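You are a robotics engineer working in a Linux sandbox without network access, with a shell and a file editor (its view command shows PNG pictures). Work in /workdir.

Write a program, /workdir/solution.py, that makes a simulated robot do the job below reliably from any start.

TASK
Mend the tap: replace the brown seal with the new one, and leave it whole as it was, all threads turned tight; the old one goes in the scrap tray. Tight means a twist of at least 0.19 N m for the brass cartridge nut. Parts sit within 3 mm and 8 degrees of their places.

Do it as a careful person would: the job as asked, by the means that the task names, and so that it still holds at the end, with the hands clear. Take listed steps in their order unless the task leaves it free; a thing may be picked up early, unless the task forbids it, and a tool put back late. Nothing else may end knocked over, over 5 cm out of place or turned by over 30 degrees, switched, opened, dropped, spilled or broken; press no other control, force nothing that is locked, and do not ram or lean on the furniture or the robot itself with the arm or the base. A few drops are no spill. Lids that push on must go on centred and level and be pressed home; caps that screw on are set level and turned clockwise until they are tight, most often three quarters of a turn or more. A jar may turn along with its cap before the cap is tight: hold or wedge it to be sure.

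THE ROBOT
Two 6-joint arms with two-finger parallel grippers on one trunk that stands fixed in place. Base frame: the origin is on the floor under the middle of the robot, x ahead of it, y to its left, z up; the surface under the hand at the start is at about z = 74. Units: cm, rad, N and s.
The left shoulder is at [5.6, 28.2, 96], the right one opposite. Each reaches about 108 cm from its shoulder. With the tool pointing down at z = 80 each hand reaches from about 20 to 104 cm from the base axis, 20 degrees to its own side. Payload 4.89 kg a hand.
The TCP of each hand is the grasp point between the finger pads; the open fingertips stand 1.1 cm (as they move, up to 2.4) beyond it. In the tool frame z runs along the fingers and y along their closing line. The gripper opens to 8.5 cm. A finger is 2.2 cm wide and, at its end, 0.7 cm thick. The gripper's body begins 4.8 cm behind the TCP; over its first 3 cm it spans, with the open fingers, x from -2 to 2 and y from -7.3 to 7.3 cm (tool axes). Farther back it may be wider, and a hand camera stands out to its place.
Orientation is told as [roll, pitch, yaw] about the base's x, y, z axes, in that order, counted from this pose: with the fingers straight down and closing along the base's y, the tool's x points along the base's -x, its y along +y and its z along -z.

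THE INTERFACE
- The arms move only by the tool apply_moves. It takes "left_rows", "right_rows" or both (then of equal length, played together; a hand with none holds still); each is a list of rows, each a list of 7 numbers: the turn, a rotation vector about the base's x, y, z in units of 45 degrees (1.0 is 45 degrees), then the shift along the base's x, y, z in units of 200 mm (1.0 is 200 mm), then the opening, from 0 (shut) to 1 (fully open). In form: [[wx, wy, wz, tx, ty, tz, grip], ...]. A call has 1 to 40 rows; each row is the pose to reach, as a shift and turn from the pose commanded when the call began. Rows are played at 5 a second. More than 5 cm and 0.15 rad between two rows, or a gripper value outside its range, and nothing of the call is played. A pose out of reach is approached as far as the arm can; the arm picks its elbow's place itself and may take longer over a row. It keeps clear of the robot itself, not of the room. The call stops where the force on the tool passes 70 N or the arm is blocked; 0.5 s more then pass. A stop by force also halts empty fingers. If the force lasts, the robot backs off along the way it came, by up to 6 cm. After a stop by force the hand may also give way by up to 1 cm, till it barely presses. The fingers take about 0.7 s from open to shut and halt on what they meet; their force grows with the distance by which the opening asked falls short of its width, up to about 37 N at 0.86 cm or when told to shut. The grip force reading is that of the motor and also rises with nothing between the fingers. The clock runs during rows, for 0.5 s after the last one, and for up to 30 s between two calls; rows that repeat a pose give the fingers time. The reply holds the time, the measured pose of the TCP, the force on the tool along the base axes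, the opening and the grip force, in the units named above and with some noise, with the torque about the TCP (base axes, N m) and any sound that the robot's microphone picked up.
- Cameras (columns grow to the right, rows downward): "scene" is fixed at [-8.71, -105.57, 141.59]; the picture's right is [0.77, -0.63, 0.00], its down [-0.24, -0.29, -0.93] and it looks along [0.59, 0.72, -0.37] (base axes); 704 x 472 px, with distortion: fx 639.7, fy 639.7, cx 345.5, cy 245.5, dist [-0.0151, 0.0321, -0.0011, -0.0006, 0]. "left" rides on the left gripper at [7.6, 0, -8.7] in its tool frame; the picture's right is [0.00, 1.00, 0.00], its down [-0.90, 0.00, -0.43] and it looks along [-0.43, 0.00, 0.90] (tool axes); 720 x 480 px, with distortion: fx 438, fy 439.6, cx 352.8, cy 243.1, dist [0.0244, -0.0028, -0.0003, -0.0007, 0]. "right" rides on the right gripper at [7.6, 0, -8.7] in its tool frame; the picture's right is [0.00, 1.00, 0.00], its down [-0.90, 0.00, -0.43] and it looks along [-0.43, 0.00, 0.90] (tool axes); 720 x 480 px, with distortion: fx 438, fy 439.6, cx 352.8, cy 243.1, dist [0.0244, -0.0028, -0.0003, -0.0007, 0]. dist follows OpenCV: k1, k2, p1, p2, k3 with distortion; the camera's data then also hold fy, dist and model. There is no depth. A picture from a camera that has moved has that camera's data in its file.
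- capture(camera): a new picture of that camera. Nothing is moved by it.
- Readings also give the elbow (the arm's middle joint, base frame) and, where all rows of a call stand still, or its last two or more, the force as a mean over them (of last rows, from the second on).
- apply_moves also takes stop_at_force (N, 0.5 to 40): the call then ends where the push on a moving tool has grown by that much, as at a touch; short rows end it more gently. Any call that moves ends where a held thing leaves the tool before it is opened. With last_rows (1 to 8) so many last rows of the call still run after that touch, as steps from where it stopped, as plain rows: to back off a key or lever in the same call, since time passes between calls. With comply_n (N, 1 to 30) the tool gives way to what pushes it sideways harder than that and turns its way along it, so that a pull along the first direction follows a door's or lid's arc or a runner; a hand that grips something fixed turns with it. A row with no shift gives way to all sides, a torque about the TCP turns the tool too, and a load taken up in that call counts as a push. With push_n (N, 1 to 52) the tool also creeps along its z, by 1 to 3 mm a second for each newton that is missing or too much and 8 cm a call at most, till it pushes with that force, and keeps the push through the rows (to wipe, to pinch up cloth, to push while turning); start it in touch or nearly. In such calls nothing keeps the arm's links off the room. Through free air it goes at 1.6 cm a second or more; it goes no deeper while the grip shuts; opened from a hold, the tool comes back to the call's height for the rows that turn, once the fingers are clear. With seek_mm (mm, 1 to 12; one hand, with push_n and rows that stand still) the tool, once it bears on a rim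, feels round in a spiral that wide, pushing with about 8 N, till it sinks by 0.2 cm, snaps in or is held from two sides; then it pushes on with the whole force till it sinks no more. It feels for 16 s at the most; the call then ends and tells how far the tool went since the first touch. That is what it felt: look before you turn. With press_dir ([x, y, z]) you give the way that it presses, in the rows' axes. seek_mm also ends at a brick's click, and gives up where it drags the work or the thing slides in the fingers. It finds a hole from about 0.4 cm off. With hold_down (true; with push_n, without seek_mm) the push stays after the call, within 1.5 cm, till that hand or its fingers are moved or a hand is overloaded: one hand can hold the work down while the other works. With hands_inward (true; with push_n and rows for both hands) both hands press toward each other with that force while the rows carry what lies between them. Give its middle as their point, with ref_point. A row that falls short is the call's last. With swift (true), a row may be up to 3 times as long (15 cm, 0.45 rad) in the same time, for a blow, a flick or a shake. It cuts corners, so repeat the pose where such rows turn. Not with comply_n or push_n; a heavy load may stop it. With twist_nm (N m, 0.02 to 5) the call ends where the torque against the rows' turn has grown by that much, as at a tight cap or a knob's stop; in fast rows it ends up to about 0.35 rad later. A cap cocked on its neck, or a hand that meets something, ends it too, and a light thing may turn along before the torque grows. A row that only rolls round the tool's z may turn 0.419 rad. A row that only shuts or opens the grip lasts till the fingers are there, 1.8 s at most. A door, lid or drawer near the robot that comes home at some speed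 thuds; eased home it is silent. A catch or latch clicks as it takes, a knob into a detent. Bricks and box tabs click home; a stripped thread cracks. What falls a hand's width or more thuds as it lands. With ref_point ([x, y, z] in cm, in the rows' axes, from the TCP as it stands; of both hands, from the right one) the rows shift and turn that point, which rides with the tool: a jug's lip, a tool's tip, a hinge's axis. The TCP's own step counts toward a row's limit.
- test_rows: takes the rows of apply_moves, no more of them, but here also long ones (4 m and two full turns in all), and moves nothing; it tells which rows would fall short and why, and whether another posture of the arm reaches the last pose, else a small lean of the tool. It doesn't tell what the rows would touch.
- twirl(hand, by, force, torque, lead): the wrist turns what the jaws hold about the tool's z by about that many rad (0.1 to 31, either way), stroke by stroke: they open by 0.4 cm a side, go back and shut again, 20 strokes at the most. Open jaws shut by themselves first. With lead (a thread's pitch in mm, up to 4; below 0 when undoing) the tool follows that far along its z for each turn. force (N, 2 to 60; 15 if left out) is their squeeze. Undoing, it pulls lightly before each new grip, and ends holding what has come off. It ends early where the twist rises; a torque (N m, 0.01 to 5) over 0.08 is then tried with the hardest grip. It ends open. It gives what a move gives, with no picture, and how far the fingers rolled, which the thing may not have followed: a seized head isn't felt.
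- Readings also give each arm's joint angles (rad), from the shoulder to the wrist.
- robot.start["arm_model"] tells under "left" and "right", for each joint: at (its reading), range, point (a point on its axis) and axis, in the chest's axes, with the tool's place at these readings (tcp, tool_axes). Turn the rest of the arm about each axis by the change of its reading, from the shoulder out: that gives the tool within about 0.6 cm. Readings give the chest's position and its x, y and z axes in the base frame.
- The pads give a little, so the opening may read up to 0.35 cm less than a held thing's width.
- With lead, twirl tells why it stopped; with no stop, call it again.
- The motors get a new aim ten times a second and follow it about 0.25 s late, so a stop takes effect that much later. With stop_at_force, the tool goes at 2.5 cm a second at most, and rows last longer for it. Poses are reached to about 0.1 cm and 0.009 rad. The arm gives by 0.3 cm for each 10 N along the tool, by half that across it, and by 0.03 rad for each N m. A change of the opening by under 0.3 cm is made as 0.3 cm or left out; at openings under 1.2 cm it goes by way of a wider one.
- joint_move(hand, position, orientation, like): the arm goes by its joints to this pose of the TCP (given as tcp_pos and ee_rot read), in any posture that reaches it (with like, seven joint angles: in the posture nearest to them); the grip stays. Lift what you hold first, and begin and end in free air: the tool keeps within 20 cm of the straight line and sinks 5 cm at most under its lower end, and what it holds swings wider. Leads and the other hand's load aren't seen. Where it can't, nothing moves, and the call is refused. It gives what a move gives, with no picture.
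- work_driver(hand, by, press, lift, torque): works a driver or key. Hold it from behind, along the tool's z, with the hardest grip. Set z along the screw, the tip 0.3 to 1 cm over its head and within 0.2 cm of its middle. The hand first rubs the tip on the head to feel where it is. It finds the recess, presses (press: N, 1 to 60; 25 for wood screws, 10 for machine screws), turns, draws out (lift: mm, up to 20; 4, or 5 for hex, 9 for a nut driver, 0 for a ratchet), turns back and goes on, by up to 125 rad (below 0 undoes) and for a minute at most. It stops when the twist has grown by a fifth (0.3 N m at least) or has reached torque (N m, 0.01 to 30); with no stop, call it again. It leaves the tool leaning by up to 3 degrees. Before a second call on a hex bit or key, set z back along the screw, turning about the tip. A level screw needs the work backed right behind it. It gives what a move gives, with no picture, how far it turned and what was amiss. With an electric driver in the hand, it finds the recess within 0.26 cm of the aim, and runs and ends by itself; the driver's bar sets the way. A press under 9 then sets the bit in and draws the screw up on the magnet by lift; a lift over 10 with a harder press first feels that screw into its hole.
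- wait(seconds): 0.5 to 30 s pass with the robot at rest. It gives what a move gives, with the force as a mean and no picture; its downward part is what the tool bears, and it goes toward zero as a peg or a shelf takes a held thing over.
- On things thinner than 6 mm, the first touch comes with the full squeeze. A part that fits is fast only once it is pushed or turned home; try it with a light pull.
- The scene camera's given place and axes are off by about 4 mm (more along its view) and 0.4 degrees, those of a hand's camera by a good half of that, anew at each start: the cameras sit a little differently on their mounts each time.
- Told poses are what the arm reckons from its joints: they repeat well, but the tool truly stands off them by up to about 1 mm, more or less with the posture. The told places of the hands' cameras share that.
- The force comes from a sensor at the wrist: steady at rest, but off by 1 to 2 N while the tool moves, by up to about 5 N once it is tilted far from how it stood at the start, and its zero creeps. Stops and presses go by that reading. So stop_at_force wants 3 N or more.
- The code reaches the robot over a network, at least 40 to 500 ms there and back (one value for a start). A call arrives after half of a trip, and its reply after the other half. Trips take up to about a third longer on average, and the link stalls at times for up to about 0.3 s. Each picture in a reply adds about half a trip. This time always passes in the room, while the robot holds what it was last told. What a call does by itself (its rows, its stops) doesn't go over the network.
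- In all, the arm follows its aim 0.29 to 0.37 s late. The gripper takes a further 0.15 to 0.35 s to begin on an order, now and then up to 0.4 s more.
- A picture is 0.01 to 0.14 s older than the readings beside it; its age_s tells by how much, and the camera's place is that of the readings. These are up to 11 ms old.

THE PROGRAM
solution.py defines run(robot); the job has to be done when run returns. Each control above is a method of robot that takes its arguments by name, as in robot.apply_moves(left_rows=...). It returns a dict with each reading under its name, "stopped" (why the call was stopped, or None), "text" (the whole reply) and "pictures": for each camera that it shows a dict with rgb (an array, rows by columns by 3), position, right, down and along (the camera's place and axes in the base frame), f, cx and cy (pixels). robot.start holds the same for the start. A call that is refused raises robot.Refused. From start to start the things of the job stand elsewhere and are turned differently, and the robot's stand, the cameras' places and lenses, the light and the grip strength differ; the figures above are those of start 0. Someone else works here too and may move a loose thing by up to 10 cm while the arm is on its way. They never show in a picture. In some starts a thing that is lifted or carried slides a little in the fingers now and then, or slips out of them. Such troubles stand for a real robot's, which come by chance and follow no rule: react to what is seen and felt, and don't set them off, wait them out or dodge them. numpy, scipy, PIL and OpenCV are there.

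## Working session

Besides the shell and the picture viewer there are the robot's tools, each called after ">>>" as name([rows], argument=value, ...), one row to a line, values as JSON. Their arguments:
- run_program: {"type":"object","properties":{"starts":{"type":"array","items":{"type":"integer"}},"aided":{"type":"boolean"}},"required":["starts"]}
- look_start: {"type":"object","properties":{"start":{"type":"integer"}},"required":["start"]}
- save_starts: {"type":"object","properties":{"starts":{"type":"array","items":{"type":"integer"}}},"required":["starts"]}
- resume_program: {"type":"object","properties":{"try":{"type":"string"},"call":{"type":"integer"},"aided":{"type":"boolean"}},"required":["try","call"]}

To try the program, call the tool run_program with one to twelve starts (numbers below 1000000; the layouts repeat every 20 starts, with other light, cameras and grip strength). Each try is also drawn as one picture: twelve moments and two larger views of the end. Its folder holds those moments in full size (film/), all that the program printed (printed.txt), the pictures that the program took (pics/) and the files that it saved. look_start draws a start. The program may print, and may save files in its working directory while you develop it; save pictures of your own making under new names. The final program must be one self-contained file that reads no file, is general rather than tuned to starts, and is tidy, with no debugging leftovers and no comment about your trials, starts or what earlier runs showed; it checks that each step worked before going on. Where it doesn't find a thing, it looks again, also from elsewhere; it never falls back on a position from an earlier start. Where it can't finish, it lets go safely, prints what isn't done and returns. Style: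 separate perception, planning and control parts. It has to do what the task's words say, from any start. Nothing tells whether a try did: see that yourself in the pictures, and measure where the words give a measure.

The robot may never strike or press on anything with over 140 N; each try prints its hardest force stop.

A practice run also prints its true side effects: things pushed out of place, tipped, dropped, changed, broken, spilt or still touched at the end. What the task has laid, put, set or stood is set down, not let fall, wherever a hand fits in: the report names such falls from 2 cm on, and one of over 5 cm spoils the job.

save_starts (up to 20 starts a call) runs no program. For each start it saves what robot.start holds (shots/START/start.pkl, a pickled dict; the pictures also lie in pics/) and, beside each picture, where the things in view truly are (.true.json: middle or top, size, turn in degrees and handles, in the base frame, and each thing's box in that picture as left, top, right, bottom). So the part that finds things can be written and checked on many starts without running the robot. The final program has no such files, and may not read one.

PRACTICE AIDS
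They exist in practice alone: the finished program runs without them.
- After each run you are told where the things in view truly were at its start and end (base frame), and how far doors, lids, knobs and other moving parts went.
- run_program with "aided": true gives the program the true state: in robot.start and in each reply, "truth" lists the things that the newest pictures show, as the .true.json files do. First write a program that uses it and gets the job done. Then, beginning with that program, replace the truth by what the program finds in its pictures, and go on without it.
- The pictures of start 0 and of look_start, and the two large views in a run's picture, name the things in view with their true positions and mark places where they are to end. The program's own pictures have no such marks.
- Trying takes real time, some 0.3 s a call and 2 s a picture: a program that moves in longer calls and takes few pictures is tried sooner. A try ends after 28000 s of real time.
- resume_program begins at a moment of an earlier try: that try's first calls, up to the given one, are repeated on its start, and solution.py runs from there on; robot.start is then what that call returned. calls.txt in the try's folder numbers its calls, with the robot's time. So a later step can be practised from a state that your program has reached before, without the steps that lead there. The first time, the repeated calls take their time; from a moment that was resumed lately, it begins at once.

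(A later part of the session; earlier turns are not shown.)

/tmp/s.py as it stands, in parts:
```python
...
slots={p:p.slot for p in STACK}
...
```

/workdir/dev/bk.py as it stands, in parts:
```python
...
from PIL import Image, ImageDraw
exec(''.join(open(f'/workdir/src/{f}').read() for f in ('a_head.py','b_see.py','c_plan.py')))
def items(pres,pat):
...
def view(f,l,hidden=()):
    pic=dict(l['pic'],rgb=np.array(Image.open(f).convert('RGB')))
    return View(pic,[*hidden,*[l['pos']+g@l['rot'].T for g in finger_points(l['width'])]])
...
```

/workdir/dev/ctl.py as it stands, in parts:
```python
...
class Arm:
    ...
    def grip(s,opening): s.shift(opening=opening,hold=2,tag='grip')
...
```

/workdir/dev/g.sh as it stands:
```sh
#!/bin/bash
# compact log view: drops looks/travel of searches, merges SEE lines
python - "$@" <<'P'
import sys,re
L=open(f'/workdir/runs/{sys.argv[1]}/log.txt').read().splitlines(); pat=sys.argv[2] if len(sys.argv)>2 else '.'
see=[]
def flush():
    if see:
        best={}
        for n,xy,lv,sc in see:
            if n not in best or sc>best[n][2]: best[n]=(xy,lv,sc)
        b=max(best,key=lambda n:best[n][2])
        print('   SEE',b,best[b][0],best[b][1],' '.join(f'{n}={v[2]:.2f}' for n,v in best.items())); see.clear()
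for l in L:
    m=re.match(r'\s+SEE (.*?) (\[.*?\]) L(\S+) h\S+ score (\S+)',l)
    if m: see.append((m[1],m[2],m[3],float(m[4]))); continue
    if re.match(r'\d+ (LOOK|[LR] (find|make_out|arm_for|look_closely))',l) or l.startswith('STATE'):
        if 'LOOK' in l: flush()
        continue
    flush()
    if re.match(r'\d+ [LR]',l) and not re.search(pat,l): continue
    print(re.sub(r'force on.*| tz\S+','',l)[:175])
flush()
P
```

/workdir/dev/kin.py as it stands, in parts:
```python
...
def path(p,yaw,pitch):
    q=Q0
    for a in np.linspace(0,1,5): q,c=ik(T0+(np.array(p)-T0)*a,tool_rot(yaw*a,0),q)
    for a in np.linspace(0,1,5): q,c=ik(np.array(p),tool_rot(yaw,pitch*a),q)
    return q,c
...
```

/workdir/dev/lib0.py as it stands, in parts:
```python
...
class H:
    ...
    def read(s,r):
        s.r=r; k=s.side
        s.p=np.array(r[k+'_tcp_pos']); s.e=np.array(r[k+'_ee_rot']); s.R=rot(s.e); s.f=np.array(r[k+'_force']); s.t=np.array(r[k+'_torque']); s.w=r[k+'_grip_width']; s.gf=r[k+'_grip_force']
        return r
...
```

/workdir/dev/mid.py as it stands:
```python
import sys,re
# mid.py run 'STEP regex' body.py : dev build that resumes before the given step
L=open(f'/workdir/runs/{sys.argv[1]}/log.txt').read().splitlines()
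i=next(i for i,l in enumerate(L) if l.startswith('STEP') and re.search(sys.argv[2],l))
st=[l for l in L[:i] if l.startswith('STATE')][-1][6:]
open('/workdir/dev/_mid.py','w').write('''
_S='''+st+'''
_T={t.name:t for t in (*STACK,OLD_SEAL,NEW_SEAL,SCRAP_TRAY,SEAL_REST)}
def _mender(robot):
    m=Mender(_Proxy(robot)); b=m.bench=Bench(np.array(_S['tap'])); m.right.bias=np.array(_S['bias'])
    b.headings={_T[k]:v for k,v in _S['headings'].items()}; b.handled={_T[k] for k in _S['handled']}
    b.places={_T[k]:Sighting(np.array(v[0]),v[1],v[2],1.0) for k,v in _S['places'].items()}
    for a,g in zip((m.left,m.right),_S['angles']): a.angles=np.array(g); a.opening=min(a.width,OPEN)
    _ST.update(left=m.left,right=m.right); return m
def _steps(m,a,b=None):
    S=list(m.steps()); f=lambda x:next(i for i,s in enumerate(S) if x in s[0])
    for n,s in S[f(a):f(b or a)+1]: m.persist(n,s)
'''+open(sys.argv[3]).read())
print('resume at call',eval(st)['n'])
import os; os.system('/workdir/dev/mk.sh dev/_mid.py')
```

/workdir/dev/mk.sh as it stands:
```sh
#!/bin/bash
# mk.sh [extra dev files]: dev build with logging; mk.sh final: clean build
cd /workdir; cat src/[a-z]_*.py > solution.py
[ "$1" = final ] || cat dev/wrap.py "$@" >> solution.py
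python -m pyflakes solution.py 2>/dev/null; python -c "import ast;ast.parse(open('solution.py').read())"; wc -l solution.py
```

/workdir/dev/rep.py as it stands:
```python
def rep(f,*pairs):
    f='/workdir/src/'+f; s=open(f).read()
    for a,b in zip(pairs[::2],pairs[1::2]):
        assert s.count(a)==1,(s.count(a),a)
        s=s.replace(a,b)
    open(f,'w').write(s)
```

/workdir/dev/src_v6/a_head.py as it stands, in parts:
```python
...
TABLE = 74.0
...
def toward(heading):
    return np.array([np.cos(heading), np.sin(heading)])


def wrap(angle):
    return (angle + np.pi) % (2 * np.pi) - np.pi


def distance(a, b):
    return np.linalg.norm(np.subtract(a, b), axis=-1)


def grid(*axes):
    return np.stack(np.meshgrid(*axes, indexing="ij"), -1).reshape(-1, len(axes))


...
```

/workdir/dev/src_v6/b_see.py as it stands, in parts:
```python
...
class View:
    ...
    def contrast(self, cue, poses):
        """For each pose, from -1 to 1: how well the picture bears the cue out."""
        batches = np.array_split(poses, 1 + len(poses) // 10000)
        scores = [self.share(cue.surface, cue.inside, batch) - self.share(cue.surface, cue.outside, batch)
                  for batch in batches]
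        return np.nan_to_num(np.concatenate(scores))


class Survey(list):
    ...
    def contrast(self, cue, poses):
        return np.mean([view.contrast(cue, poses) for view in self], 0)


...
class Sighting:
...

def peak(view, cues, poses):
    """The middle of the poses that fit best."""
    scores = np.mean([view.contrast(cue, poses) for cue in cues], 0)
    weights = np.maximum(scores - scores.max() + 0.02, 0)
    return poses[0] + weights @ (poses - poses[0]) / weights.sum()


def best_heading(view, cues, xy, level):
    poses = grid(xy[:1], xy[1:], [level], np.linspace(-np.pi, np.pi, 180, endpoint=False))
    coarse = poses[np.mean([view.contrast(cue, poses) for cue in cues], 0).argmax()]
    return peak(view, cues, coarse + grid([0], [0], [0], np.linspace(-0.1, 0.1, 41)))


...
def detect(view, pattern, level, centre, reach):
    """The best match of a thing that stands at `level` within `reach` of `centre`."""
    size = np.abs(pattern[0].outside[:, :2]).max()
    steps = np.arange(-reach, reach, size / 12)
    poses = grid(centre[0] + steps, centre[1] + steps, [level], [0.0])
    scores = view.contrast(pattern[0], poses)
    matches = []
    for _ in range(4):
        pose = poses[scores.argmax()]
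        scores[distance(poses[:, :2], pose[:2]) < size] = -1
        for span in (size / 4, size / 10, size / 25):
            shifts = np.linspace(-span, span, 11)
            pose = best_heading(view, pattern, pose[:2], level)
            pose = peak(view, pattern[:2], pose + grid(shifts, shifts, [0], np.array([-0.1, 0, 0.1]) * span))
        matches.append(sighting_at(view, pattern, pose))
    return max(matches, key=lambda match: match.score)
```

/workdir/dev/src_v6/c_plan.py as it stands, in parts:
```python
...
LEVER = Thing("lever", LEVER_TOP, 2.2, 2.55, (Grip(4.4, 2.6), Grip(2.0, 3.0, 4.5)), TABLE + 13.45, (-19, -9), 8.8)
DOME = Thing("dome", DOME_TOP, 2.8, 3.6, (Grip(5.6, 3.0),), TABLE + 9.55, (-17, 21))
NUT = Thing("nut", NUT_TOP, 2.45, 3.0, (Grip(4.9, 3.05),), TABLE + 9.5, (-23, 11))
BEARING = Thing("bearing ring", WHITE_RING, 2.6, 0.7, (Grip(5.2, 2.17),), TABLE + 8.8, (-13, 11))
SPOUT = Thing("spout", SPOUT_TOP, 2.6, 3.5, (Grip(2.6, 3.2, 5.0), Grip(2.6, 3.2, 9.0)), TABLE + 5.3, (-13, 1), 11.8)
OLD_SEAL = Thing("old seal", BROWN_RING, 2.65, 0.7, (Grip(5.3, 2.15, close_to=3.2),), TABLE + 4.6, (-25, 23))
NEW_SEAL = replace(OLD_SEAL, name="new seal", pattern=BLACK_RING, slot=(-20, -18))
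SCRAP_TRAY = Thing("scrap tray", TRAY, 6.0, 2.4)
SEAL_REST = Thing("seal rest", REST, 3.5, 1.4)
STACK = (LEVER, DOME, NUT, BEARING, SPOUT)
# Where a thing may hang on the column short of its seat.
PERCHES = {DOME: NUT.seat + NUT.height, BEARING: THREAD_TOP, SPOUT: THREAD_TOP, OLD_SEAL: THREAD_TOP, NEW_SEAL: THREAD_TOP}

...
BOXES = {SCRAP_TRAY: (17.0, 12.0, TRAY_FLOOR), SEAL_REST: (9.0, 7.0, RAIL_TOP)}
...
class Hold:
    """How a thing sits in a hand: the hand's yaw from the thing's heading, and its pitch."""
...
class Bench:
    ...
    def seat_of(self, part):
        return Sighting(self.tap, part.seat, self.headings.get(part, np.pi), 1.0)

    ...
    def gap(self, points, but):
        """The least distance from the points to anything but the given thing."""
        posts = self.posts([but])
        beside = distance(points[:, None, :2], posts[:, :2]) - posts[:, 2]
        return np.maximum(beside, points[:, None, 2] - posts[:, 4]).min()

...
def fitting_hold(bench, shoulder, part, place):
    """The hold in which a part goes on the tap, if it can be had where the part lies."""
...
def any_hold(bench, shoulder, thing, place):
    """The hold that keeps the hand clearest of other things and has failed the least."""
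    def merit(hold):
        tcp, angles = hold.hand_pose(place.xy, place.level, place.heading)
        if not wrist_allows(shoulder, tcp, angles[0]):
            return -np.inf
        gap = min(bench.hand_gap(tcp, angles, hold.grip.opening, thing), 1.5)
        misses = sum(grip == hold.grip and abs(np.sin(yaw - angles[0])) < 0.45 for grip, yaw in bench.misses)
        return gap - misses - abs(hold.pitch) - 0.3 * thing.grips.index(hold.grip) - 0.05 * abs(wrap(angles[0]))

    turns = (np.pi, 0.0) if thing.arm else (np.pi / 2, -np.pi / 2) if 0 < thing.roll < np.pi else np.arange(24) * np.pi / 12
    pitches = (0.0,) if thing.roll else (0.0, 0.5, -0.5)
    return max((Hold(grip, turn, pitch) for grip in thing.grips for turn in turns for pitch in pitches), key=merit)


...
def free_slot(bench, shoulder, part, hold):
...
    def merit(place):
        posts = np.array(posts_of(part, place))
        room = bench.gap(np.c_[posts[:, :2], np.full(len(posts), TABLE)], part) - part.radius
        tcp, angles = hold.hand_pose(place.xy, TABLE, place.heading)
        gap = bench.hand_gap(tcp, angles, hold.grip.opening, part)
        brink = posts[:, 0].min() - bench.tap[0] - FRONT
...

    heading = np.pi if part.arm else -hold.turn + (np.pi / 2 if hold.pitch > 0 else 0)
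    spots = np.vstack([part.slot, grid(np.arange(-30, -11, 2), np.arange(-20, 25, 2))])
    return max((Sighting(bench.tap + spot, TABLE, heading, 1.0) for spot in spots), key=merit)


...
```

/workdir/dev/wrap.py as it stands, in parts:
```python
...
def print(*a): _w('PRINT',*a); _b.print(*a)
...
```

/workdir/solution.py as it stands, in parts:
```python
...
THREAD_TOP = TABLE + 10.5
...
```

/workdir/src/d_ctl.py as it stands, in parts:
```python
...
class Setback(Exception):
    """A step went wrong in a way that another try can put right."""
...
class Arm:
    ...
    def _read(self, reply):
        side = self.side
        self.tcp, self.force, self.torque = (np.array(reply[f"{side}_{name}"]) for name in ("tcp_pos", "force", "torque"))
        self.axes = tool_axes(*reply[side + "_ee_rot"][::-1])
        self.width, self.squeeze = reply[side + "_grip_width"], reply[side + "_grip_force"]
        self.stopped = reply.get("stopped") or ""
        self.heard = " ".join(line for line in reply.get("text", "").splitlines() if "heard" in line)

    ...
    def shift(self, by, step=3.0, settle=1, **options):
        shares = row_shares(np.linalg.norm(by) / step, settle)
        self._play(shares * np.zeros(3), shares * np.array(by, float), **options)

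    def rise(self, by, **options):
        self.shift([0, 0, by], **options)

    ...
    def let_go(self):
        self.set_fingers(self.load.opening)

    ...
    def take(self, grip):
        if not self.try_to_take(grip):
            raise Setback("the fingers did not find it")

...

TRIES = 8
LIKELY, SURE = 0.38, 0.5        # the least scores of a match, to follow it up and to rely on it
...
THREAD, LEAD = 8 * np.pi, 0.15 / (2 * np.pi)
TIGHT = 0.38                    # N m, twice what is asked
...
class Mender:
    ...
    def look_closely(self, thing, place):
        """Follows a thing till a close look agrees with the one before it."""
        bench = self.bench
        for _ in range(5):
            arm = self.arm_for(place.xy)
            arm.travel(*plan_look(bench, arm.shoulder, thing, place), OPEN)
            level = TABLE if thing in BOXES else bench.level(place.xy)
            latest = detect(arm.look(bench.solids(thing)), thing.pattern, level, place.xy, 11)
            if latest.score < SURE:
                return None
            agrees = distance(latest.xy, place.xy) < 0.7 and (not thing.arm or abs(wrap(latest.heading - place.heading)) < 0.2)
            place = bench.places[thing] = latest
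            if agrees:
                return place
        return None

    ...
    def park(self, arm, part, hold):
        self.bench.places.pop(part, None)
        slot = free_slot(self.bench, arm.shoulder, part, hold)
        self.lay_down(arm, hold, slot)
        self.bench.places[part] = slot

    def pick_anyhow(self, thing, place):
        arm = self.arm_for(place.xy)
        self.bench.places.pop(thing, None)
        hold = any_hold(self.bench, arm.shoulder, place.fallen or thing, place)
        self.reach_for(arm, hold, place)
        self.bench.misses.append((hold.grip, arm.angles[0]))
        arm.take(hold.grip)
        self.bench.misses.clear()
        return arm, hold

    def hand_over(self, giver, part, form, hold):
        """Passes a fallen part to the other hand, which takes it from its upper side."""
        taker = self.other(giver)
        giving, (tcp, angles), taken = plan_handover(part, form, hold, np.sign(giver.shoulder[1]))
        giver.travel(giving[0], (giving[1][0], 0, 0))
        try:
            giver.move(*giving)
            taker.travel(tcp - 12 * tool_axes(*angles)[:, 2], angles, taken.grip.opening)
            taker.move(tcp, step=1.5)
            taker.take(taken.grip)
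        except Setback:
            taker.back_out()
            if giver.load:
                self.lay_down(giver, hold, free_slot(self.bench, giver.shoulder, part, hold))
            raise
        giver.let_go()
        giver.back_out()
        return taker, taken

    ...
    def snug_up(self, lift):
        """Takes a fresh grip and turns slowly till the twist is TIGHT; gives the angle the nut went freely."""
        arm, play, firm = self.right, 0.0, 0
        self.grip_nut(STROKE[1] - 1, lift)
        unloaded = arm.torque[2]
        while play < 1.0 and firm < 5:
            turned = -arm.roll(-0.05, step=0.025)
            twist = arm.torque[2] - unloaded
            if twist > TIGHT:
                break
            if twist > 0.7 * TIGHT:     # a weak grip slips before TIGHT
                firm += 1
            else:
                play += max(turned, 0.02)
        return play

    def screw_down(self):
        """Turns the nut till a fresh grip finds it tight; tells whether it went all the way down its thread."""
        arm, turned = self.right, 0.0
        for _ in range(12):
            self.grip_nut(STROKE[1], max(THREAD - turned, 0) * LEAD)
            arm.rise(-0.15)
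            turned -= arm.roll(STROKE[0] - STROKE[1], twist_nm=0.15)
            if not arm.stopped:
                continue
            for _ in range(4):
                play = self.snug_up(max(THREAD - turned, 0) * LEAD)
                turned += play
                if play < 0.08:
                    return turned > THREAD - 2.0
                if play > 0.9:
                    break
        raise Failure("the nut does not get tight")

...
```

```bash
cd /workdir; cat > /tmp/e.py <<'E'
import sys; sys.path.insert(0,'dev')
from rep import rep
rep('b_see.py','''def peak(view, cues, poses):
    """The middle of the poses that fit best."""
    scores = np.mean([view.contrast(cue, poses) for cue in cues], 0)
''','''def fit(view, cues, poses):
    return np.mean([view.contrast(cue, poses) for cue in cues], 0)


def peak(view, cues, poses):
    """The middle of the poses that fit best."""
    scores = fit(view, cues, poses)
''',"coarse = poses[np.mean([view.contrast(cue, poses) for cue in cues], 0).argmax()]","coarse = poses[fit(view, cues, poses).argmax()]",
'''    matches = []
    for _ in range(4):
        pose = poses[scores.argmax()]
        scores[distance(poses[:, :2], pose[:2]) < size] = -1
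''','''    nearby = grid(*[np.linspace(-size / 4, size / 4, 7)] * 2, [0], np.arange(24) * np.pi / 12)
    matches = []
    for _ in range(4):
        pose = poses[scores.argmax()]
        scores[distance(poses[:, :2], pose[:2]) < size] = -1
        pose = pose + nearby[fit(view, pattern[:2], pose + nearby).argmax()]
''')
rep('c_plan.py',"(-23, 11))","(-23, 1))","TABLE + 8.8, (-13, 11))","TABLE + 8.8, (-13, 1))","(-13, 1), 11.8)","(-13, 11), 11.8)",
'''    """A place in front of the tap, as near to the part's own slot as there is room, and back from the edge."""
''','''    """A place in front of the tap, back from the edge and as near to the part's own slot as there is room.

    A part of the tap is put where the arm with the given shoulder can take it again for fitting.
    """
''','''    return max((Sighting(bench.tap + spot, TABLE, heading, 1.0) for spot in spots), key=merit)
''','''    places = sorted((Sighting(bench.tap + spot, TABLE, heading, 1.0) for spot in spots), key=merit, reverse=True)
    return next((place for place in places if part not in STACK or fitting_hold(bench, shoulder, part, place)), places[0])


def way_out(bench, thing, place):
    """A short shift that takes a thing away from all others."""
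    shifts = [4.0 * toward(angle) for angle in np.arange(12) * np.pi / 6]
    return max(shifts, key=lambda shift: bench.gap(np.array([[*place.xy + shift, TABLE]]), thing))
''')
rep('d_ctl.py',"slot = free_slot(self.bench, arm.shoulder, part, hold)","slot = free_slot(self.bench, self.right.shoulder, part, hold)",
"free_slot(self.bench, giver.shoulder, part, hold)","free_slot(self.bench, self.right.shoulder, part, hold)",
'''        arm.take(hold.grip)
        self.bench.misses.clear()
''','''        arm.take(hold.grip)
        if hold.grip.close_to and arm.width > hold.grip.close_to + 1:
            # Held askew, a seal does not yield and may spring out of the fingers; drawn aside, it lies flat.
            arm.rise(0.8, settle=0)
            arm.shift([*way_out(self.bench, thing, place), 0], step=1.5, stop_at_force=6)
            arm.let_go()
            self.bench.places[thing] = replace(place, xy=arm.tcp[:2])
            raise Setback("it leans on something")
        self.bench.misses.clear()
''')
E
python /tmp/e.py
python - <<'E'
s=open('/tmp/s.py').read()
s=s.replace("    for p in STACK:\n        object.__setattr__(p,'slot',slots[p]); b.places[p]=free_slot(b,sh,p,Hold(p.grips[0]))",
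"    for p in STACK:\n        b.places.pop(p,None); b.places[p]=free_slot(b,sh,p,Hold(p.grips[0]))\n        if p is LEVER: b.places[SPOUT]=b.seat_of(SPOUT)")
s=s.replace("is not None); b.places.pop(p)","is not None); b.places.pop(p); b.places[SPOUT]=b.seat_of(SPOUT)")
open('/tmp/s.py','w').write(s)
E
python /tmp/s.py
```

```text
0 [('lev', -19, -9), ('dom', -17, 21), ('nut', -23, 1), ('bea', -13, 1), ('spo', -13, 11)] True
1 [('lev', -19, -9), ('dom', -17, 21), ('nut', -23, 1), ('bea', -13, 1), ('spo', -13, 11)] True
2 [('lev', -19, -9), ('dom', -17, 21), ('nut', -23, 1), ('bea', -13, 1), ('spo', -13, 11)] True
3 [('lev', -19, -9), ('dom', -17, 21), ('nut', -23, 1), ('bea', -13, 1), ('spo', -13, 11)] True
4 [('lev', -19, -9), ('dom', -17, 21), ('nut', -23, 1), ('bea', -13, 1), ('spo', -13, 11)] True
5 [('lev', -19, -9), ('dom', -17, 21), ('nut', -23, 1), ('bea', -13, 1), ('spo', -13, 11)] True
6 [('lev', -20, -6), ('dom', -17, 21), ('nut', -24, 2), ('bea', -13, 1), ('spo', -13, 11)] True
7 [('lev', -19, -9), ('dom', -17, 21), ('nut', -23, 1), ('bea', -13, 1), ('spo', -13, 11)] True
8 [('lev', -19, -9), ('dom', -17, 21), ('nut', -23, 1), ('bea', -13, 1), ('spo', -13, 11)] True
9 [('lev', -19, -9), ('dom', -17, 21), ('nut', -23, 1), ('bea', -13, 1), ('spo', -13, 11)] True
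10 [('lev', -19, -9), ('dom', -17, 21), ('nut', -23, 1), ('bea', -13, 1), ('spo', -13, 11)] True
11 [('lev', -19, -9), ('dom', -17, 21), ('nut', -23, 1), ('bea', -13, 1), ('spo', -13, 11)] True
12 [('lev', -19, -9), ('dom', -17, 21), ('nut', -23, 1), ('bea', -13, 1), ('spo', -13, 11)] True
13 [('lev', -19, -9), ('dom', -17, 21), ('nut', -23, 1), ('bea', -13, 1), ('spo', -13, 11)] True
14 [('lev', -19, -9), ('dom', -17, 21), ('nut', -23, 1), ('bea', -13, 1), ('spo', -13, 11)] True
15 [('lev', -19, -9), ('dom', -17, 21), ('nut', -23, 1), ('bea', -13, 1), ('spo', -13, 11)] True
16 [('lev', -19, -9), ('dom', -17, 21), ('nut', -23, 1), ('bea', -13, 1), ('spo', -13, 11)] True
17 [('lev', -19, -9), ('dom', -17, 21), ('nut', -23, 1), ('bea', -13, 1), ('spo', -13, 11)] True
18 [('lev', -19, -9), ('dom', -17, 21), ('nut', -23, 1), ('bea', -13, 1), ('spo', -13, 11)] True
19 [('lev', -19, -9), ('dom', -17, 21), ('nut', -23, 1), ('bea', -13, 1), ('spo', -13, 11)] True
```

```bash
cd /workdir; cat > /tmp/r3.py <<'E'
# old vs new detect on saved close looks: position/heading error and score against the truth
import sys; sys.argv=['x']
exec(open('dev/bk.py').read().split("if __name__")[0])
from multiprocessing import Pool
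new=detect; G={}; exec(''.join(open(f'dev/src_v6/{f}').read() for f in ('a_head.py','b_see.py')),G); old=G['detect']
N={LEVER:('tap lever',3.3),DOME:('chrome dome',0),NUT:('cartridge nut',0),BEARING:('bearing',0),SPOUT:('spout',4.65),OLD_SEAL:('brown seal',0),NEW_SEAL:('new seal',0),SCRAP_TRAY:('scrap tray',0),SEAL_REST:('seal rest',0)}
TH=list(N)
I=items(['063','064'],r'look_closely$'); random.seed(1); I=random.sample(I,330)+items(['064_start217'],'new seal look_closely')[2:7]*3
def job(a):
    k,(d,f,l)=a; rng=np.random.default_rng(k); v=view(f,l); out=[]
    for i,th in enumerate(TH):
        T=[t for t in l['truth'] if N[th][0] in t['name'] and 'centre' in t]
        if not T or T[0]['tilt']>4 or T[0]['centre'][2]>76.3: continue
        t=T[0]; az=np.radians(t['yaw']-(0 if th in BOXES else 90)); c=np.array(t['centre'])[:2]-N[th][1]*toward(az)
        if distance(c,l['pos'][:2])>2.5: continue
        lv=TABLE if th in BOXES else t['centre'][2]-th.height/2 if not th.arm else TABLE
        ctr=c+rng.uniform(-1,1,2)
        out.append((i,*[(s.score,distance(s.xy,c),abs(wrap(2*(s.heading-az))/2)) for s in (fn(v,th.pattern,lv,ctr,11) for fn in (old,new))]))
    return out
with Pool(2) as p: R=[x for r in p.map(job,list(enumerate(I))) for x in r]
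for i,th in enumerate(TH):
    a=np.array([r[1:] for r in R if r[0]==i])
    if len(a): print(th.name,len(a),*[f"| {n} min {a[:,j,0].min():.2f} med {np.median(a[:,j,0]):.2f} errmax {a[:,j,1].max():.2f}"+(f" head {np.degrees(a[:,j,2].max()):.0f}" if th.arm or th in BOXES else '') for j,n in enumerate(('old','new'))])
E
time python /tmp/r3.py
```

```text
lever 5 | old min 0.87 med 0.93 errmax 0.37 head 0 | new min 0.87 med 0.93 errmax 0.37 head 0
dome 11 | old min 0.90 med 0.98 errmax 0.41 | new min 0.90 med 0.98 errmax 0.41
nut 15 | old min 0.79 med 0.87 errmax 0.47 | new min 0.79 med 0.87 errmax 0.46
bearing ring 82 | old min 0.91 med 0.99 errmax 0.41 | new min 0.91 med 0.99 errmax 0.41
spout 21 | old min 0.72 med 0.90 errmax 0.47 head 1 | new min 0.72 med 0.90 errmax 0.47 head 1
old seal 34 | old min 0.55 med 0.81 errmax 0.54 | new min 0.55 med 0.81 errmax 0.54
new seal 49 | old min 0.98 med 1.00 errmax 0.40 | new min 0.98 med 1.00 errmax 0.40
scrap tray 56 | old min 0.59 med 0.99 errmax 0.56 head 1 | new min 0.52 med 0.99 errmax 0.57 head 1
seal rest 95 | old min 0.44 med 0.83 errmax 1.40 head 90 | new min 0.63 med 0.84 errmax 0.48 head 1
real	0m51.272s
user	1m28.795s
sys	0m9.908s
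```

```bash
cd /workdir; cat > /tmp/body.py <<'E'
def run(robot):
    m=_mender(robot); b=m.bench
    for a in (m.left,m.right): a.angles=np.array(robot.start[a.side+'_ee_rot'][::-1])
    b.handled.add(NEW_SEAL); b.places.pop(NEW_SEAL,None)
    _steps(m,'fit the new','put back the lever')
E
python dev/mid.py 064_start217 'fit the new' /tmp/body.py; sed -n '160,163p' runs/064_start217/calls.txt | cut -c1-150
```

```text
1387 solution.py
resume at call 143
160 392.1 s apply_moves
161 394.3 s apply_moves
162 399.9 s apply_moves
163 402.5 s apply_moves
```

>>> resume_program(try="064_start217", call=161, aided=true)

```text
start 217: the program ran to its end; ended at 1203 s after 339 calls; force stops 0; side effects: none; picture: runs/065_start217/film.png
truly, at the start (base frame, cm): new seal middle [64.9, -31.3, 75.7], turned -122.0 degrees; chrome spout middle [65.0, 2.6, 81.0], turned -140.0 degrees; white bearing ring middle [68.0, -1.0, 83.2], turned -90.0 degrees; chrome dome middle [68.0, -1.0, 85.4], turned -90.0 degrees; tap lever middle [64.7, -1.0, 88.7], turned -90.0 degrees; brown seal middle [68.0, -1.0, 79.0], turned -90.0 degrees; scrap tray top [71.0, 29.0, 74.4], turned -90.0 degrees; seal rest middle [64.9, -31.3, 74.7], turned -122.0 degrees; scrap tray middle [71.0, 29.0, 75.2], turned -90.0 degrees; tap leaflet middle [89.0, -25.7, 87.3], turned -81.0 degrees; flow meter middle [61.2, 55.9, 79.3], turned -90.0 degrees
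truly, at the end (base frame, cm): new seal middle [68.0, -1.0, 79.0], turned -64.0 degrees; chrome spout middle [65.1, 2.6, 81.0], turned -141.0 degrees; white bearing ring middle [68.0, -1.0, 83.2], turned -106.0 degrees; chrome dome middle [68.0, -1.0, 85.4], turned -90.0 degrees; tap lever middle [64.7, -1.0, 88.8], turned -90.0 degrees; brown seal middle [71.1, 27.8, 74.7], turned -89.0 degrees; scrap tray top [71.0, 29.0, 74.4], turned -90.0 degrees; tap leaflet middle [89.0, -25.7, 87.3], turned -81.0 degrees; scrap tray middle [71.0, 29.0, 75.2], turned -90.0 degrees; seal rest middle [65.3, -31.5, 74.7], turned -127.0 degrees; flow meter middle [61.2, 55.9, 79.3], turned -90.0 degrees; flow meter middle [61.2, 62.5, 79.3], turned -90.0 degrees; flow meter middle [61.2, 69.1, 79.3], turned -90.0 degrees; brass air vent middle [67.6, 55.9, 79.1], turned -90.0 degrees; brass air vent middle [67.6, 62.5, 79.1], turned -90.0 degrees
Trying again to fit the new seal: it leans on something.
Trying again to fit the new seal: it slipped out of the fingers.
Trying again to fit the new seal: it slipped out of the fingers.
Trying again to put back the bearing ring: the fingers did not find it.
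Trying again to put back the bearing ring: it slipped out of the fingers.
```

```bash
cd /workdir; dev/g.sh 065_start217 'pick_any|lay_down|pick_new|fit_new' | sed -n '1,/STEP put back the spout/p' | cut -c1-185 | head -60
```

```text
STEP fit the new seal
   SEE seal rest [64.91, -31.21] 74.0 seal rest=0.86
   SEE new seal [65.52, -26.05] 75.4 new seal=0.41
   SEE new seal [65.6, -26.26] 74.5 new seal=0.66
   SEE new seal [65.92, -26.26] 74.0 new seal=0.91
28 R pick_anyhow 472.4 p[65.91, -26.25, 76.1] e[0.0, -0.0, 1.49] f[0.3, -0.2, 0.4] a3.2 w5.0 g38.5 [65.9, -26.3, 75.1] T163 Y24 in[0.05, 0.01, 1.0]  
29 R pick_anyhow 474.0 p[65.92, -26.25, 76.1] e[0.0, -0.0, 1.49] f[0.0, -0.3, 0.6] a3.2 w5.04 g38.8 [65.9, -26.3, 75.1] T163 Y24 in[0.06, 0.01, 1.0]  
30 R pick_anyhow 475.1 p[65.88, -26.25, 76.95] e[0.0, -0.0, 1.49] f[0.4, -0.4, -0.1] a3.2 w3.33 g3.3 [65.9, -26.8, 75.5] T161 Y40 in[0.55, -0.07, 1.45] SR 1  held thing left t
31 R pick_anyhow 477.9 p[67.9, -22.79, 76.9] e[0.0, -0.0, 1.49] f[-0.2, -1.0, 0.4] a3.2 w3.33 g3.6 [67.9, -23.4, 75.5] T161 Y40 in[0.61, -0.05, 1.4]  
32 R pick_anyhow 480.0 p[67.9, -22.8, 76.9] e[0.0, -0.0, 1.49] f[0.1, -1.0, 0.2] a7.3 w7.24 g0.0 [68.0, -23.7, 74.3] T180 Y39 in[0.9, -0.18, 2.6]  
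PRINT Trying again to fit the new seal: it leans on something.
   SEE seal rest [65.33, -31.57] 74.0 seal rest=0.94
   SEE new seal [67.97, -23.57] 74.0 new seal=0.99
   SEE new seal [67.95, -23.57] 74.0 new seal=0.99
47 R pick_anyhow 511.2 p[67.95, -23.56, 76.29] e[-0.0, -0.0, 0.87] f[0.0, -0.8, 3.3] a3.2 w3.36 g3.7 [67.9, -23.6, 74.3] T180 Y39 in[0.07, 0.02, 1.99]  
48 R pick_anyhow 512.8 p[67.95, -23.56, 76.29] e[-0.0, -0.0, 0.87] f[-0.2, -0.7, 3.0] a3.2 w3.36 g3.9 [67.9, -23.6, 74.3] T180 Y39 in[0.07, 0.02, 1.99]  
49 R lay_down 515.4 p[67.96, -23.62, 95.03] e[0.0, -0.0, 0.87] f[0.3, -0.6, 0.0] a3.2 w3.33 g3.5 [67.9, -23.7, 93.1] T180 Y39 in[0.1, -0.01, 1.93]  
50 R lay_down 517.4 p[67.38, -25.33, 95.05] e[-0.0, -0.0, 0.18] f[0.6, -0.3, 0.6] a3.2 w3.18 g0.0 [53.0, -31.5, 76.3] T52 Y-163 in[15.33, -3.43, 18.7] SR 6  held thing left th
51 R lay_down 519.3 p[67.37, -25.33, 95.04] e[-0.0, -0.0, 0.18] f[0.6, -0.2, 0.3] a7.3 w7.31 g0.0 [55.0, -29.9, 74.3] T0 Y-62 in[13.08, -2.21, 20.69]  
PRINT Trying again to fit the new seal: it slipped out of the fingers.
   SEE seal rest [65.33, -31.63] 74.0 seal rest=0.96
   SEE new seal [59.43, -28.1] 75.4 new seal=0.13
   SEE new seal [55.0, -29.85] 74.5 new seal=0.85
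   SEE new seal [55.03, -29.78] 74.0 new seal=1.00
77 R pick_anyhow 586.8 p[55.0, -29.82, 76.3] e[-0.0, -0.0, -0.11] f[-0.8, -0.3, 0.9] a3.2 w3.39 g3.3 [55.0, -29.8, 74.4] T0 Y-62 in[0.01, 0.02, 1.9] SR 3  held thing left the 
78 R pick_anyhow 588.4 p[54.99, -29.82, 76.3] e[-0.0, 0.0, -0.11] f[-0.6, -0.4, 0.0] a3.2 w3.25 g4.4 [55.0, -29.8, 74.4] T0 Y-62 in[-0.01, 0.02, 1.9]  
79 R lay_down 590.9 p[55.01, -29.82, 95.0] e[-0.0, -0.0, -0.11] f[-0.2, -0.9, -0.2] a3.2 w3.25 g4.2 [55.0, -29.8, 93.1] T0 Y-62 in[0.02, 0.02, 1.9]  
80 R lay_down 595.5 p[65.36, -31.64, 95.01] e[0.0, -0.0, -2.22] f[0.1, -0.5, 0.3] a3.2 w3.25 g3.8 [65.4, -31.6, 93.1] T0 Y177 in[0.06, 0.0, 1.91]  
81 R lay_down 598.0 p[65.3, -31.6, 82.56] e[0.0, -0.0, -2.22] f[-0.1, -0.4, 0.6] a3.2 w3.25 g3.8 [65.4, -31.6, 80.6] T0 Y177 in[0.07, 0.08, 1.96]  
82 R lay_down 602.9 p[65.36, -31.63, 77.58] e[0.0, -0.0, -2.22] f[-0.3, -0.1, 0.6] a3.2 w3.25 g4.8 [65.4, -31.6, 76.0] T0 Y177 in[0.05, 0.01, 1.58] SR 20  
83 R lay_down 605.0 p[65.36, -31.62, 77.6] e[0.0, -0.0, -2.22] f[-0.6, 0.0, 0.5] a7.3 w7.35 g0.1 [65.5, -31.7, 75.7] T0 Y177 in[0.03, 0.15, 1.9]  
84 R lay_down 606.6 p[65.32, -31.62, 83.61] e[0.0, -0.0, -2.22] f[0.4, -0.7, -0.3] a7.3 w7.35 g0.0 [65.5, -31.7, 75.7] T0 Y177 in[0.08, 0.17, 7.91]  
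   SEE seal rest [65.35, -31.6] 74.0 seal rest=0.78
   SEE new seal [65.49, -31.57] 75.4 new seal=1.00
91 R pick_new_seal 620.6 p[65.27, -31.62, 95.01] e[0.0, 0.0, -0.0] f[0.4, -0.4, 0.5] a8.5 w8.5 g0.0 [65.5, -31.7, 75.7] T0 Y177 in[-0.33, -0.12, 19.31]  
92 R pick_new_seal 625.7 p[65.0, -32.23, 95.0] e[0.0, 0.7, -1.71] f[0.1, 0.5, 0.1] a7.0 w7.03 g0.1 [65.5, -31.7, 75.7] T0 Y177 in[-11.9, 0.39, 15.2]  
93 R pick_new_seal 628.1 p[64.88, -32.35, 95.01] e[-0.01, 0.91, -2.22] f[0.2, -0.5, -0.2] a7.0 w7.03 g0.0 [65.5, -31.7, 75.7] T0 Y177 in[-14.66, 0.19, 12.6]  
94 R pick_new_seal 630.6 p[64.88, -32.32, 81.48] e[-0.01, 0.91, -2.22] f[-0.4, -0.8, 0.2] a7.0 w7.03 g0.1 [65.5, -31.7, 75.7] T0 Y177 in[-4.02, 0.15, 4.24]  
95 R pick_new_seal 634.2 p[64.92, -32.37, 76.96] e[-0.01, 0.91, -2.22] f[0.4, -0.6, 0.6] a7.0 w7.03 g0.1 [65.5, -31.7, 75.7] T0 Y177 in[-0.45, 0.07, 1.47]  
96 R pick_new_seal 636.5 p[64.91, -32.37, 76.98] e[-0.01, 0.91, -2.22] f[0.4, -0.8, 1.2] a3.2 w3.36 g3.4 [65.6, -31.5, 75.8] T0 Y177 in[-0.25, 0.03, 1.6]  
97 R pick_new_seal 638.1 p[64.91, -32.37, 76.98] e[-0.01, 0.91, -2.22] f[0.6, -0.8, 1.4] a3.2 w3.36 g3.2 [65.6, -31.5, 75.8] T0 Y177 in[-0.25, 0.03, 1.6]  
98 R pick_new_seal 640.2 p[64.91, -32.34, 78.46] e[-0.01, 0.91, -2.22] f[0.3, -0.8, -0.5] a3.2 w3.36 g3.3 [65.5, -31.5, 77.2] T0 Y177 in[-0.36, -0.03, 1.58]  
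99 R fit_new_seal 642.3 p[64.94, -32.37, 94.93] e[-0.01, 0.91, -2.22] f[0.1, -0.3, -0.2] a3.2 w3.25 g0.0 [65.5, -31.7, 75.7] T0 Y171 in[-14.6, 0.15, 12.55] SR 7  held thing le
100 R fit_new_seal 644.5 p[64.92, -32.35, 94.94] e[-0.01, 0.91, -2.22] f[0.2, -0.3, 0.1] a7.3 w7.35 g0.0 [65.5, -31.7, 75.7] T0 Y171 in[-14.61, 0.16, 12.55]  
PRINT Trying again to fit the new seal: it slipped out of the fingers.
   SEE seal rest [65.42, -31.54] 74.0 seal rest=0.81
   SEE new seal [65.51, -31.63] 75.4 new seal=1.00
119 R pick_new_seal 702.5 p[65.38, -31.53, 94.97] e[0.0, -0.0, -0.0] f[-0.8, -0.1, 0.5] a8.5 w8.47 g0.1 [65.5, -31.7, 75.7] T0 Y171 in[-0.04, -0.17, 19.27]  
120 R pick_new_seal 707.7 p[64.98, -32.21, 94.98] e[-0.0, 0.69, -1.71] f[0.3, -0.7, 0.3] a7.0 w7.0 g0.1 [65.5, -31.7, 75.7] T0 Y171 in[-11.87, 0.48, 15.2]  
121 R pick_new_seal 710.0 p[64.93, -32.36, 94.96] e[0.0, 0.9, -2.22] f[0.2, -1.1, 0.0] a7.0 w7.0 g0.0 [65.5, -31.7, 75.7] T0 Y171 in[-14.55, 0.03, 12.65]  
122 R pick_new_seal 712.6 p[64.93, -32.37, 81.41] e[0.0, 0.9, -2.22] f[0.5, -1.0, 0.7] a7.0 w7.0 g0.1 [65.5, -31.7, 75.7] T0 Y171 in[-3.93, 0.04, 4.24]  
123 R pick_new_seal 716.1 p[64.93, -32.36, 76.93] e[0.0, 0.9, -2.22] f[0.5, -1.2, 0.6] a7.0 w7.0 g0.0 [65.5, -31.7, 75.7] T0 Y171 in[-0.42, 0.05, 1.45]  
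124 R pick_new_seal 718.3 p[64.92, -32.37, 76.97] e[0.0, 0.9, -2.22] f[0.8, -1.2, 2.4] a3.2 w3.33 g4.2 [65.5, -31.6, 75.7] T0 Y171 in[-0.4, -0.0, 1.54]  
125 R pick_new_seal 719.8 p[64.92, -32.37, 76.97] e[0.0, 0.9, -2.22] f[0.9, -1.0, 2.5] a3.2 w3.33 g3.3 [65.5, -31.6, 75.7] T0 Y171 in[-0.4, -0.0, 1.54]  
126 R pick_new_seal 722.0 p[64.9, -32.39, 78.42] e[0.0, 0.9, -2.22] f[0.6, -0.7, -0.3] a3.2 w3.33 g3.1 [65.5, -31.6, 77.2] T0 Y171 in[-0.34, 0.0, 1.54]  
127 R fit_new_seal 724.3 p[64.89, -32.39, 94.98] e[0.0, 0.9, -2.22] f[0.3, -0.4, -0.2] a3.2 w3.33 g3.4 [65.5, -31.6, 93.8] T0 Y171 in[-0.3, 0.01, 1.52]  
128 R fit_new_seal 727.7 p[68.01, -1.95, 95.0] e[-0.0, 0.9, -1.57] f[0.6, -0.7, -0.1] a3.2 w3.33 g4.1 [68.0, -1.0, 93.8] T0 Y-152 in[-0.35, -0.0, 1.49]  
129 R fit_new_seal 729.2 p[68.0, -1.97, 91.84] e[0.0, 0.9, -1.57] f[0.2, -0.3, 0.2] a3.2 w3.33 g3.1 [68.0, -1.0, 90.7] T0 Y-152 in[-0.29, 0.0, 1.47]  
130 R fit_new_seal 731.4 p[68.02, -1.97, 89.28] e[0.0, 0.9, -1.57] f[0.1, -0.3, 0.4] a3.2 w5.25 g37.3 [68.0, -1.2, 88.3] T0 Y-152 in[-0.29, -0.02, 1.21]  
131 R fit_new_seal 733.5 p[67.98, -1.97, 86.74] e[0.0, 0.9, -1.57] f[0.4, -0.8, 0.7] a3.2 w5.28 g37.9 [68.0, -1.2, 85.7] T0 Y-152 in[-0.34, 0.02, 1.25]  
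```

```bash
cd /workdir; python dev/sum.py 065 | tail -1; sed -i 's/^TRIES = 8/TRIES = 10/' src/d_ctl.py; dev/mk.sh final; awk 'length>120{print FILENAME":"FNR": "length}' src/*.py; python - <<'E'
import ast,re,collections
s=open('/workdir/solution.py').read(); t=ast.parse(s)
names=collections.Counter(re.findall(r'[A-Za-z_]\w*',s))
defs=[n.name for n in ast.walk(t) if isinstance(n,(ast.FunctionDef,ast.ClassDef))]+[x.id for n in t.body if isinstance(n,ast.Assign) for g in n.targets for x in ast.walk(g) if isinstance(x,ast.Name)]
print('unused',[d for d in defs if names[d]<2])
for f in ast.walk(t):
    if isinstance(f,ast.FunctionDef):
        used={x.id for x in ast.walk(f) if isinstance(x,ast.Name) and isinstance(x.ctx,ast.Load)}
        un=[a.arg for a in f.args.args if a.arg not in used and a.arg!='self']+[x.id for x in ast.walk(f) if isinstance(x,ast.Name) and isinstance(x.ctx,ast.Store) and x.id not in used and x.id!='_']
        if un: print(f.name,un)
print(re.findall(r'open\(|truth|pickle|import \w+',s))
E
```

```text
   nut ['0.36', '0.33', '0.35', '0.56'] snap lower calls 10
1322 solution.py
src/c_plan.py:50: 123
src/c_plan.py:242: 124
src/c_plan.py:280: 122
src/d_ctl.py:49: 122
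src/d_ctl.py:282: 127
unused ['run']
['import suppress', 'import dataclass', 'import partial', 'import cv2', 'import numpy', 'import Rotation']
```

```bash
cd /workdir; cat > /tmp/e.py <<'E'
import sys; sys.path.insert(0,'dev')
from rep import rep
rep('c_plan.py',"PERCHES = {DOME: NUT.seat + NUT.height, BEARING: THREAD_TOP, SPOUT: THREAD_TOP, OLD_SEAL: THREAD_TOP, NEW_SEAL: THREAD_TOP}",
"PERCHES = {DOME: NUT.seat + NUT.height, **dict.fromkeys((BEARING, SPOUT, OLD_SEAL, NEW_SEAL), THREAD_TOP)}",
'''    turns = (np.pi, 0.0) if thing.arm else (np.pi / 2, -np.pi / 2) if 0 < thing.roll < np.pi else np.arange(24) * np.pi / 12
''','''    if thing.arm:
        turns = (np.pi, 0.0)
    elif 0 < thing.roll < np.pi:
        turns = (np.pi / 2, -np.pi / 2)
    else:
        turns = np.arange(24) * np.pi / 12
''',
'''        return 10 * min(room, 3.0) + 20 * min(gap, 1.5) + 2 * min(brink, 10) - distance(place.xy, bench.tap + part.slot)
''','''        detour = distance(place.xy, bench.tap + part.slot)
        return 10 * min(room, 3.0) + 20 * min(gap, 1.5) + 2 * min(brink, 10) - detour
''',
'''    return next((place for place in places if part not in STACK or fitting_hold(bench, shoulder, part, place)), places[0])
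''','''    usable = (place for place in places if part not in STACK or fitting_hold(bench, shoulder, part, place))
    return next(usable, places[0])
''')
rep('d_ctl.py','''        self.tcp, self.force, self.torque = (np.array(reply[f"{side}_{name}"]) for name in ("tcp_pos", "force", "torque"))
''','''        self.tcp = np.array(reply[side + "_tcp_pos"])
        self.force, self.torque = np.array(reply[side + "_force"]), np.array(reply[side + "_torque"])
''',
'''            agrees = distance(latest.xy, place.xy) < 0.7 and (not thing.arm or abs(wrap(latest.heading - place.heading)) < 0.2)
''','''            turned = thing.arm and abs(wrap(latest.heading - place.heading)) >= 0.2
            agrees = distance(latest.xy, place.xy) < 0.7 and not turned
''',
'''till the twist is TIGHT; gives the angle the nut went freely."""''','''till the twist is TIGHT; gives the nut's free angle and the twist."""''',
'''        return play

''','''        return play, twist

''',
'''                play = self.snug_up(max(THREAD - turned, 0) * LEAD)
                turned += play
                if play < 0.08:
''','''                play, twist = self.snug_up(max(THREAD - turned, 0) * LEAD)
                turned += play
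                if play < 0.08:
                    print(f"The nut holds a twist of {twist:.2f} N m after {turned / (2 * np.pi):.1f} turns.")
''')
E
python /tmp/e.py; dev/mk.sh final; awk 'length>120{print FILENAME":"FNR": "length}' src/*.py; cp -r src dev/src_v7; md5sum solution.py
```

```text
1332 solution.py
f0cbf2beb396cbc757b5d16ad89823ea  solution.py
```

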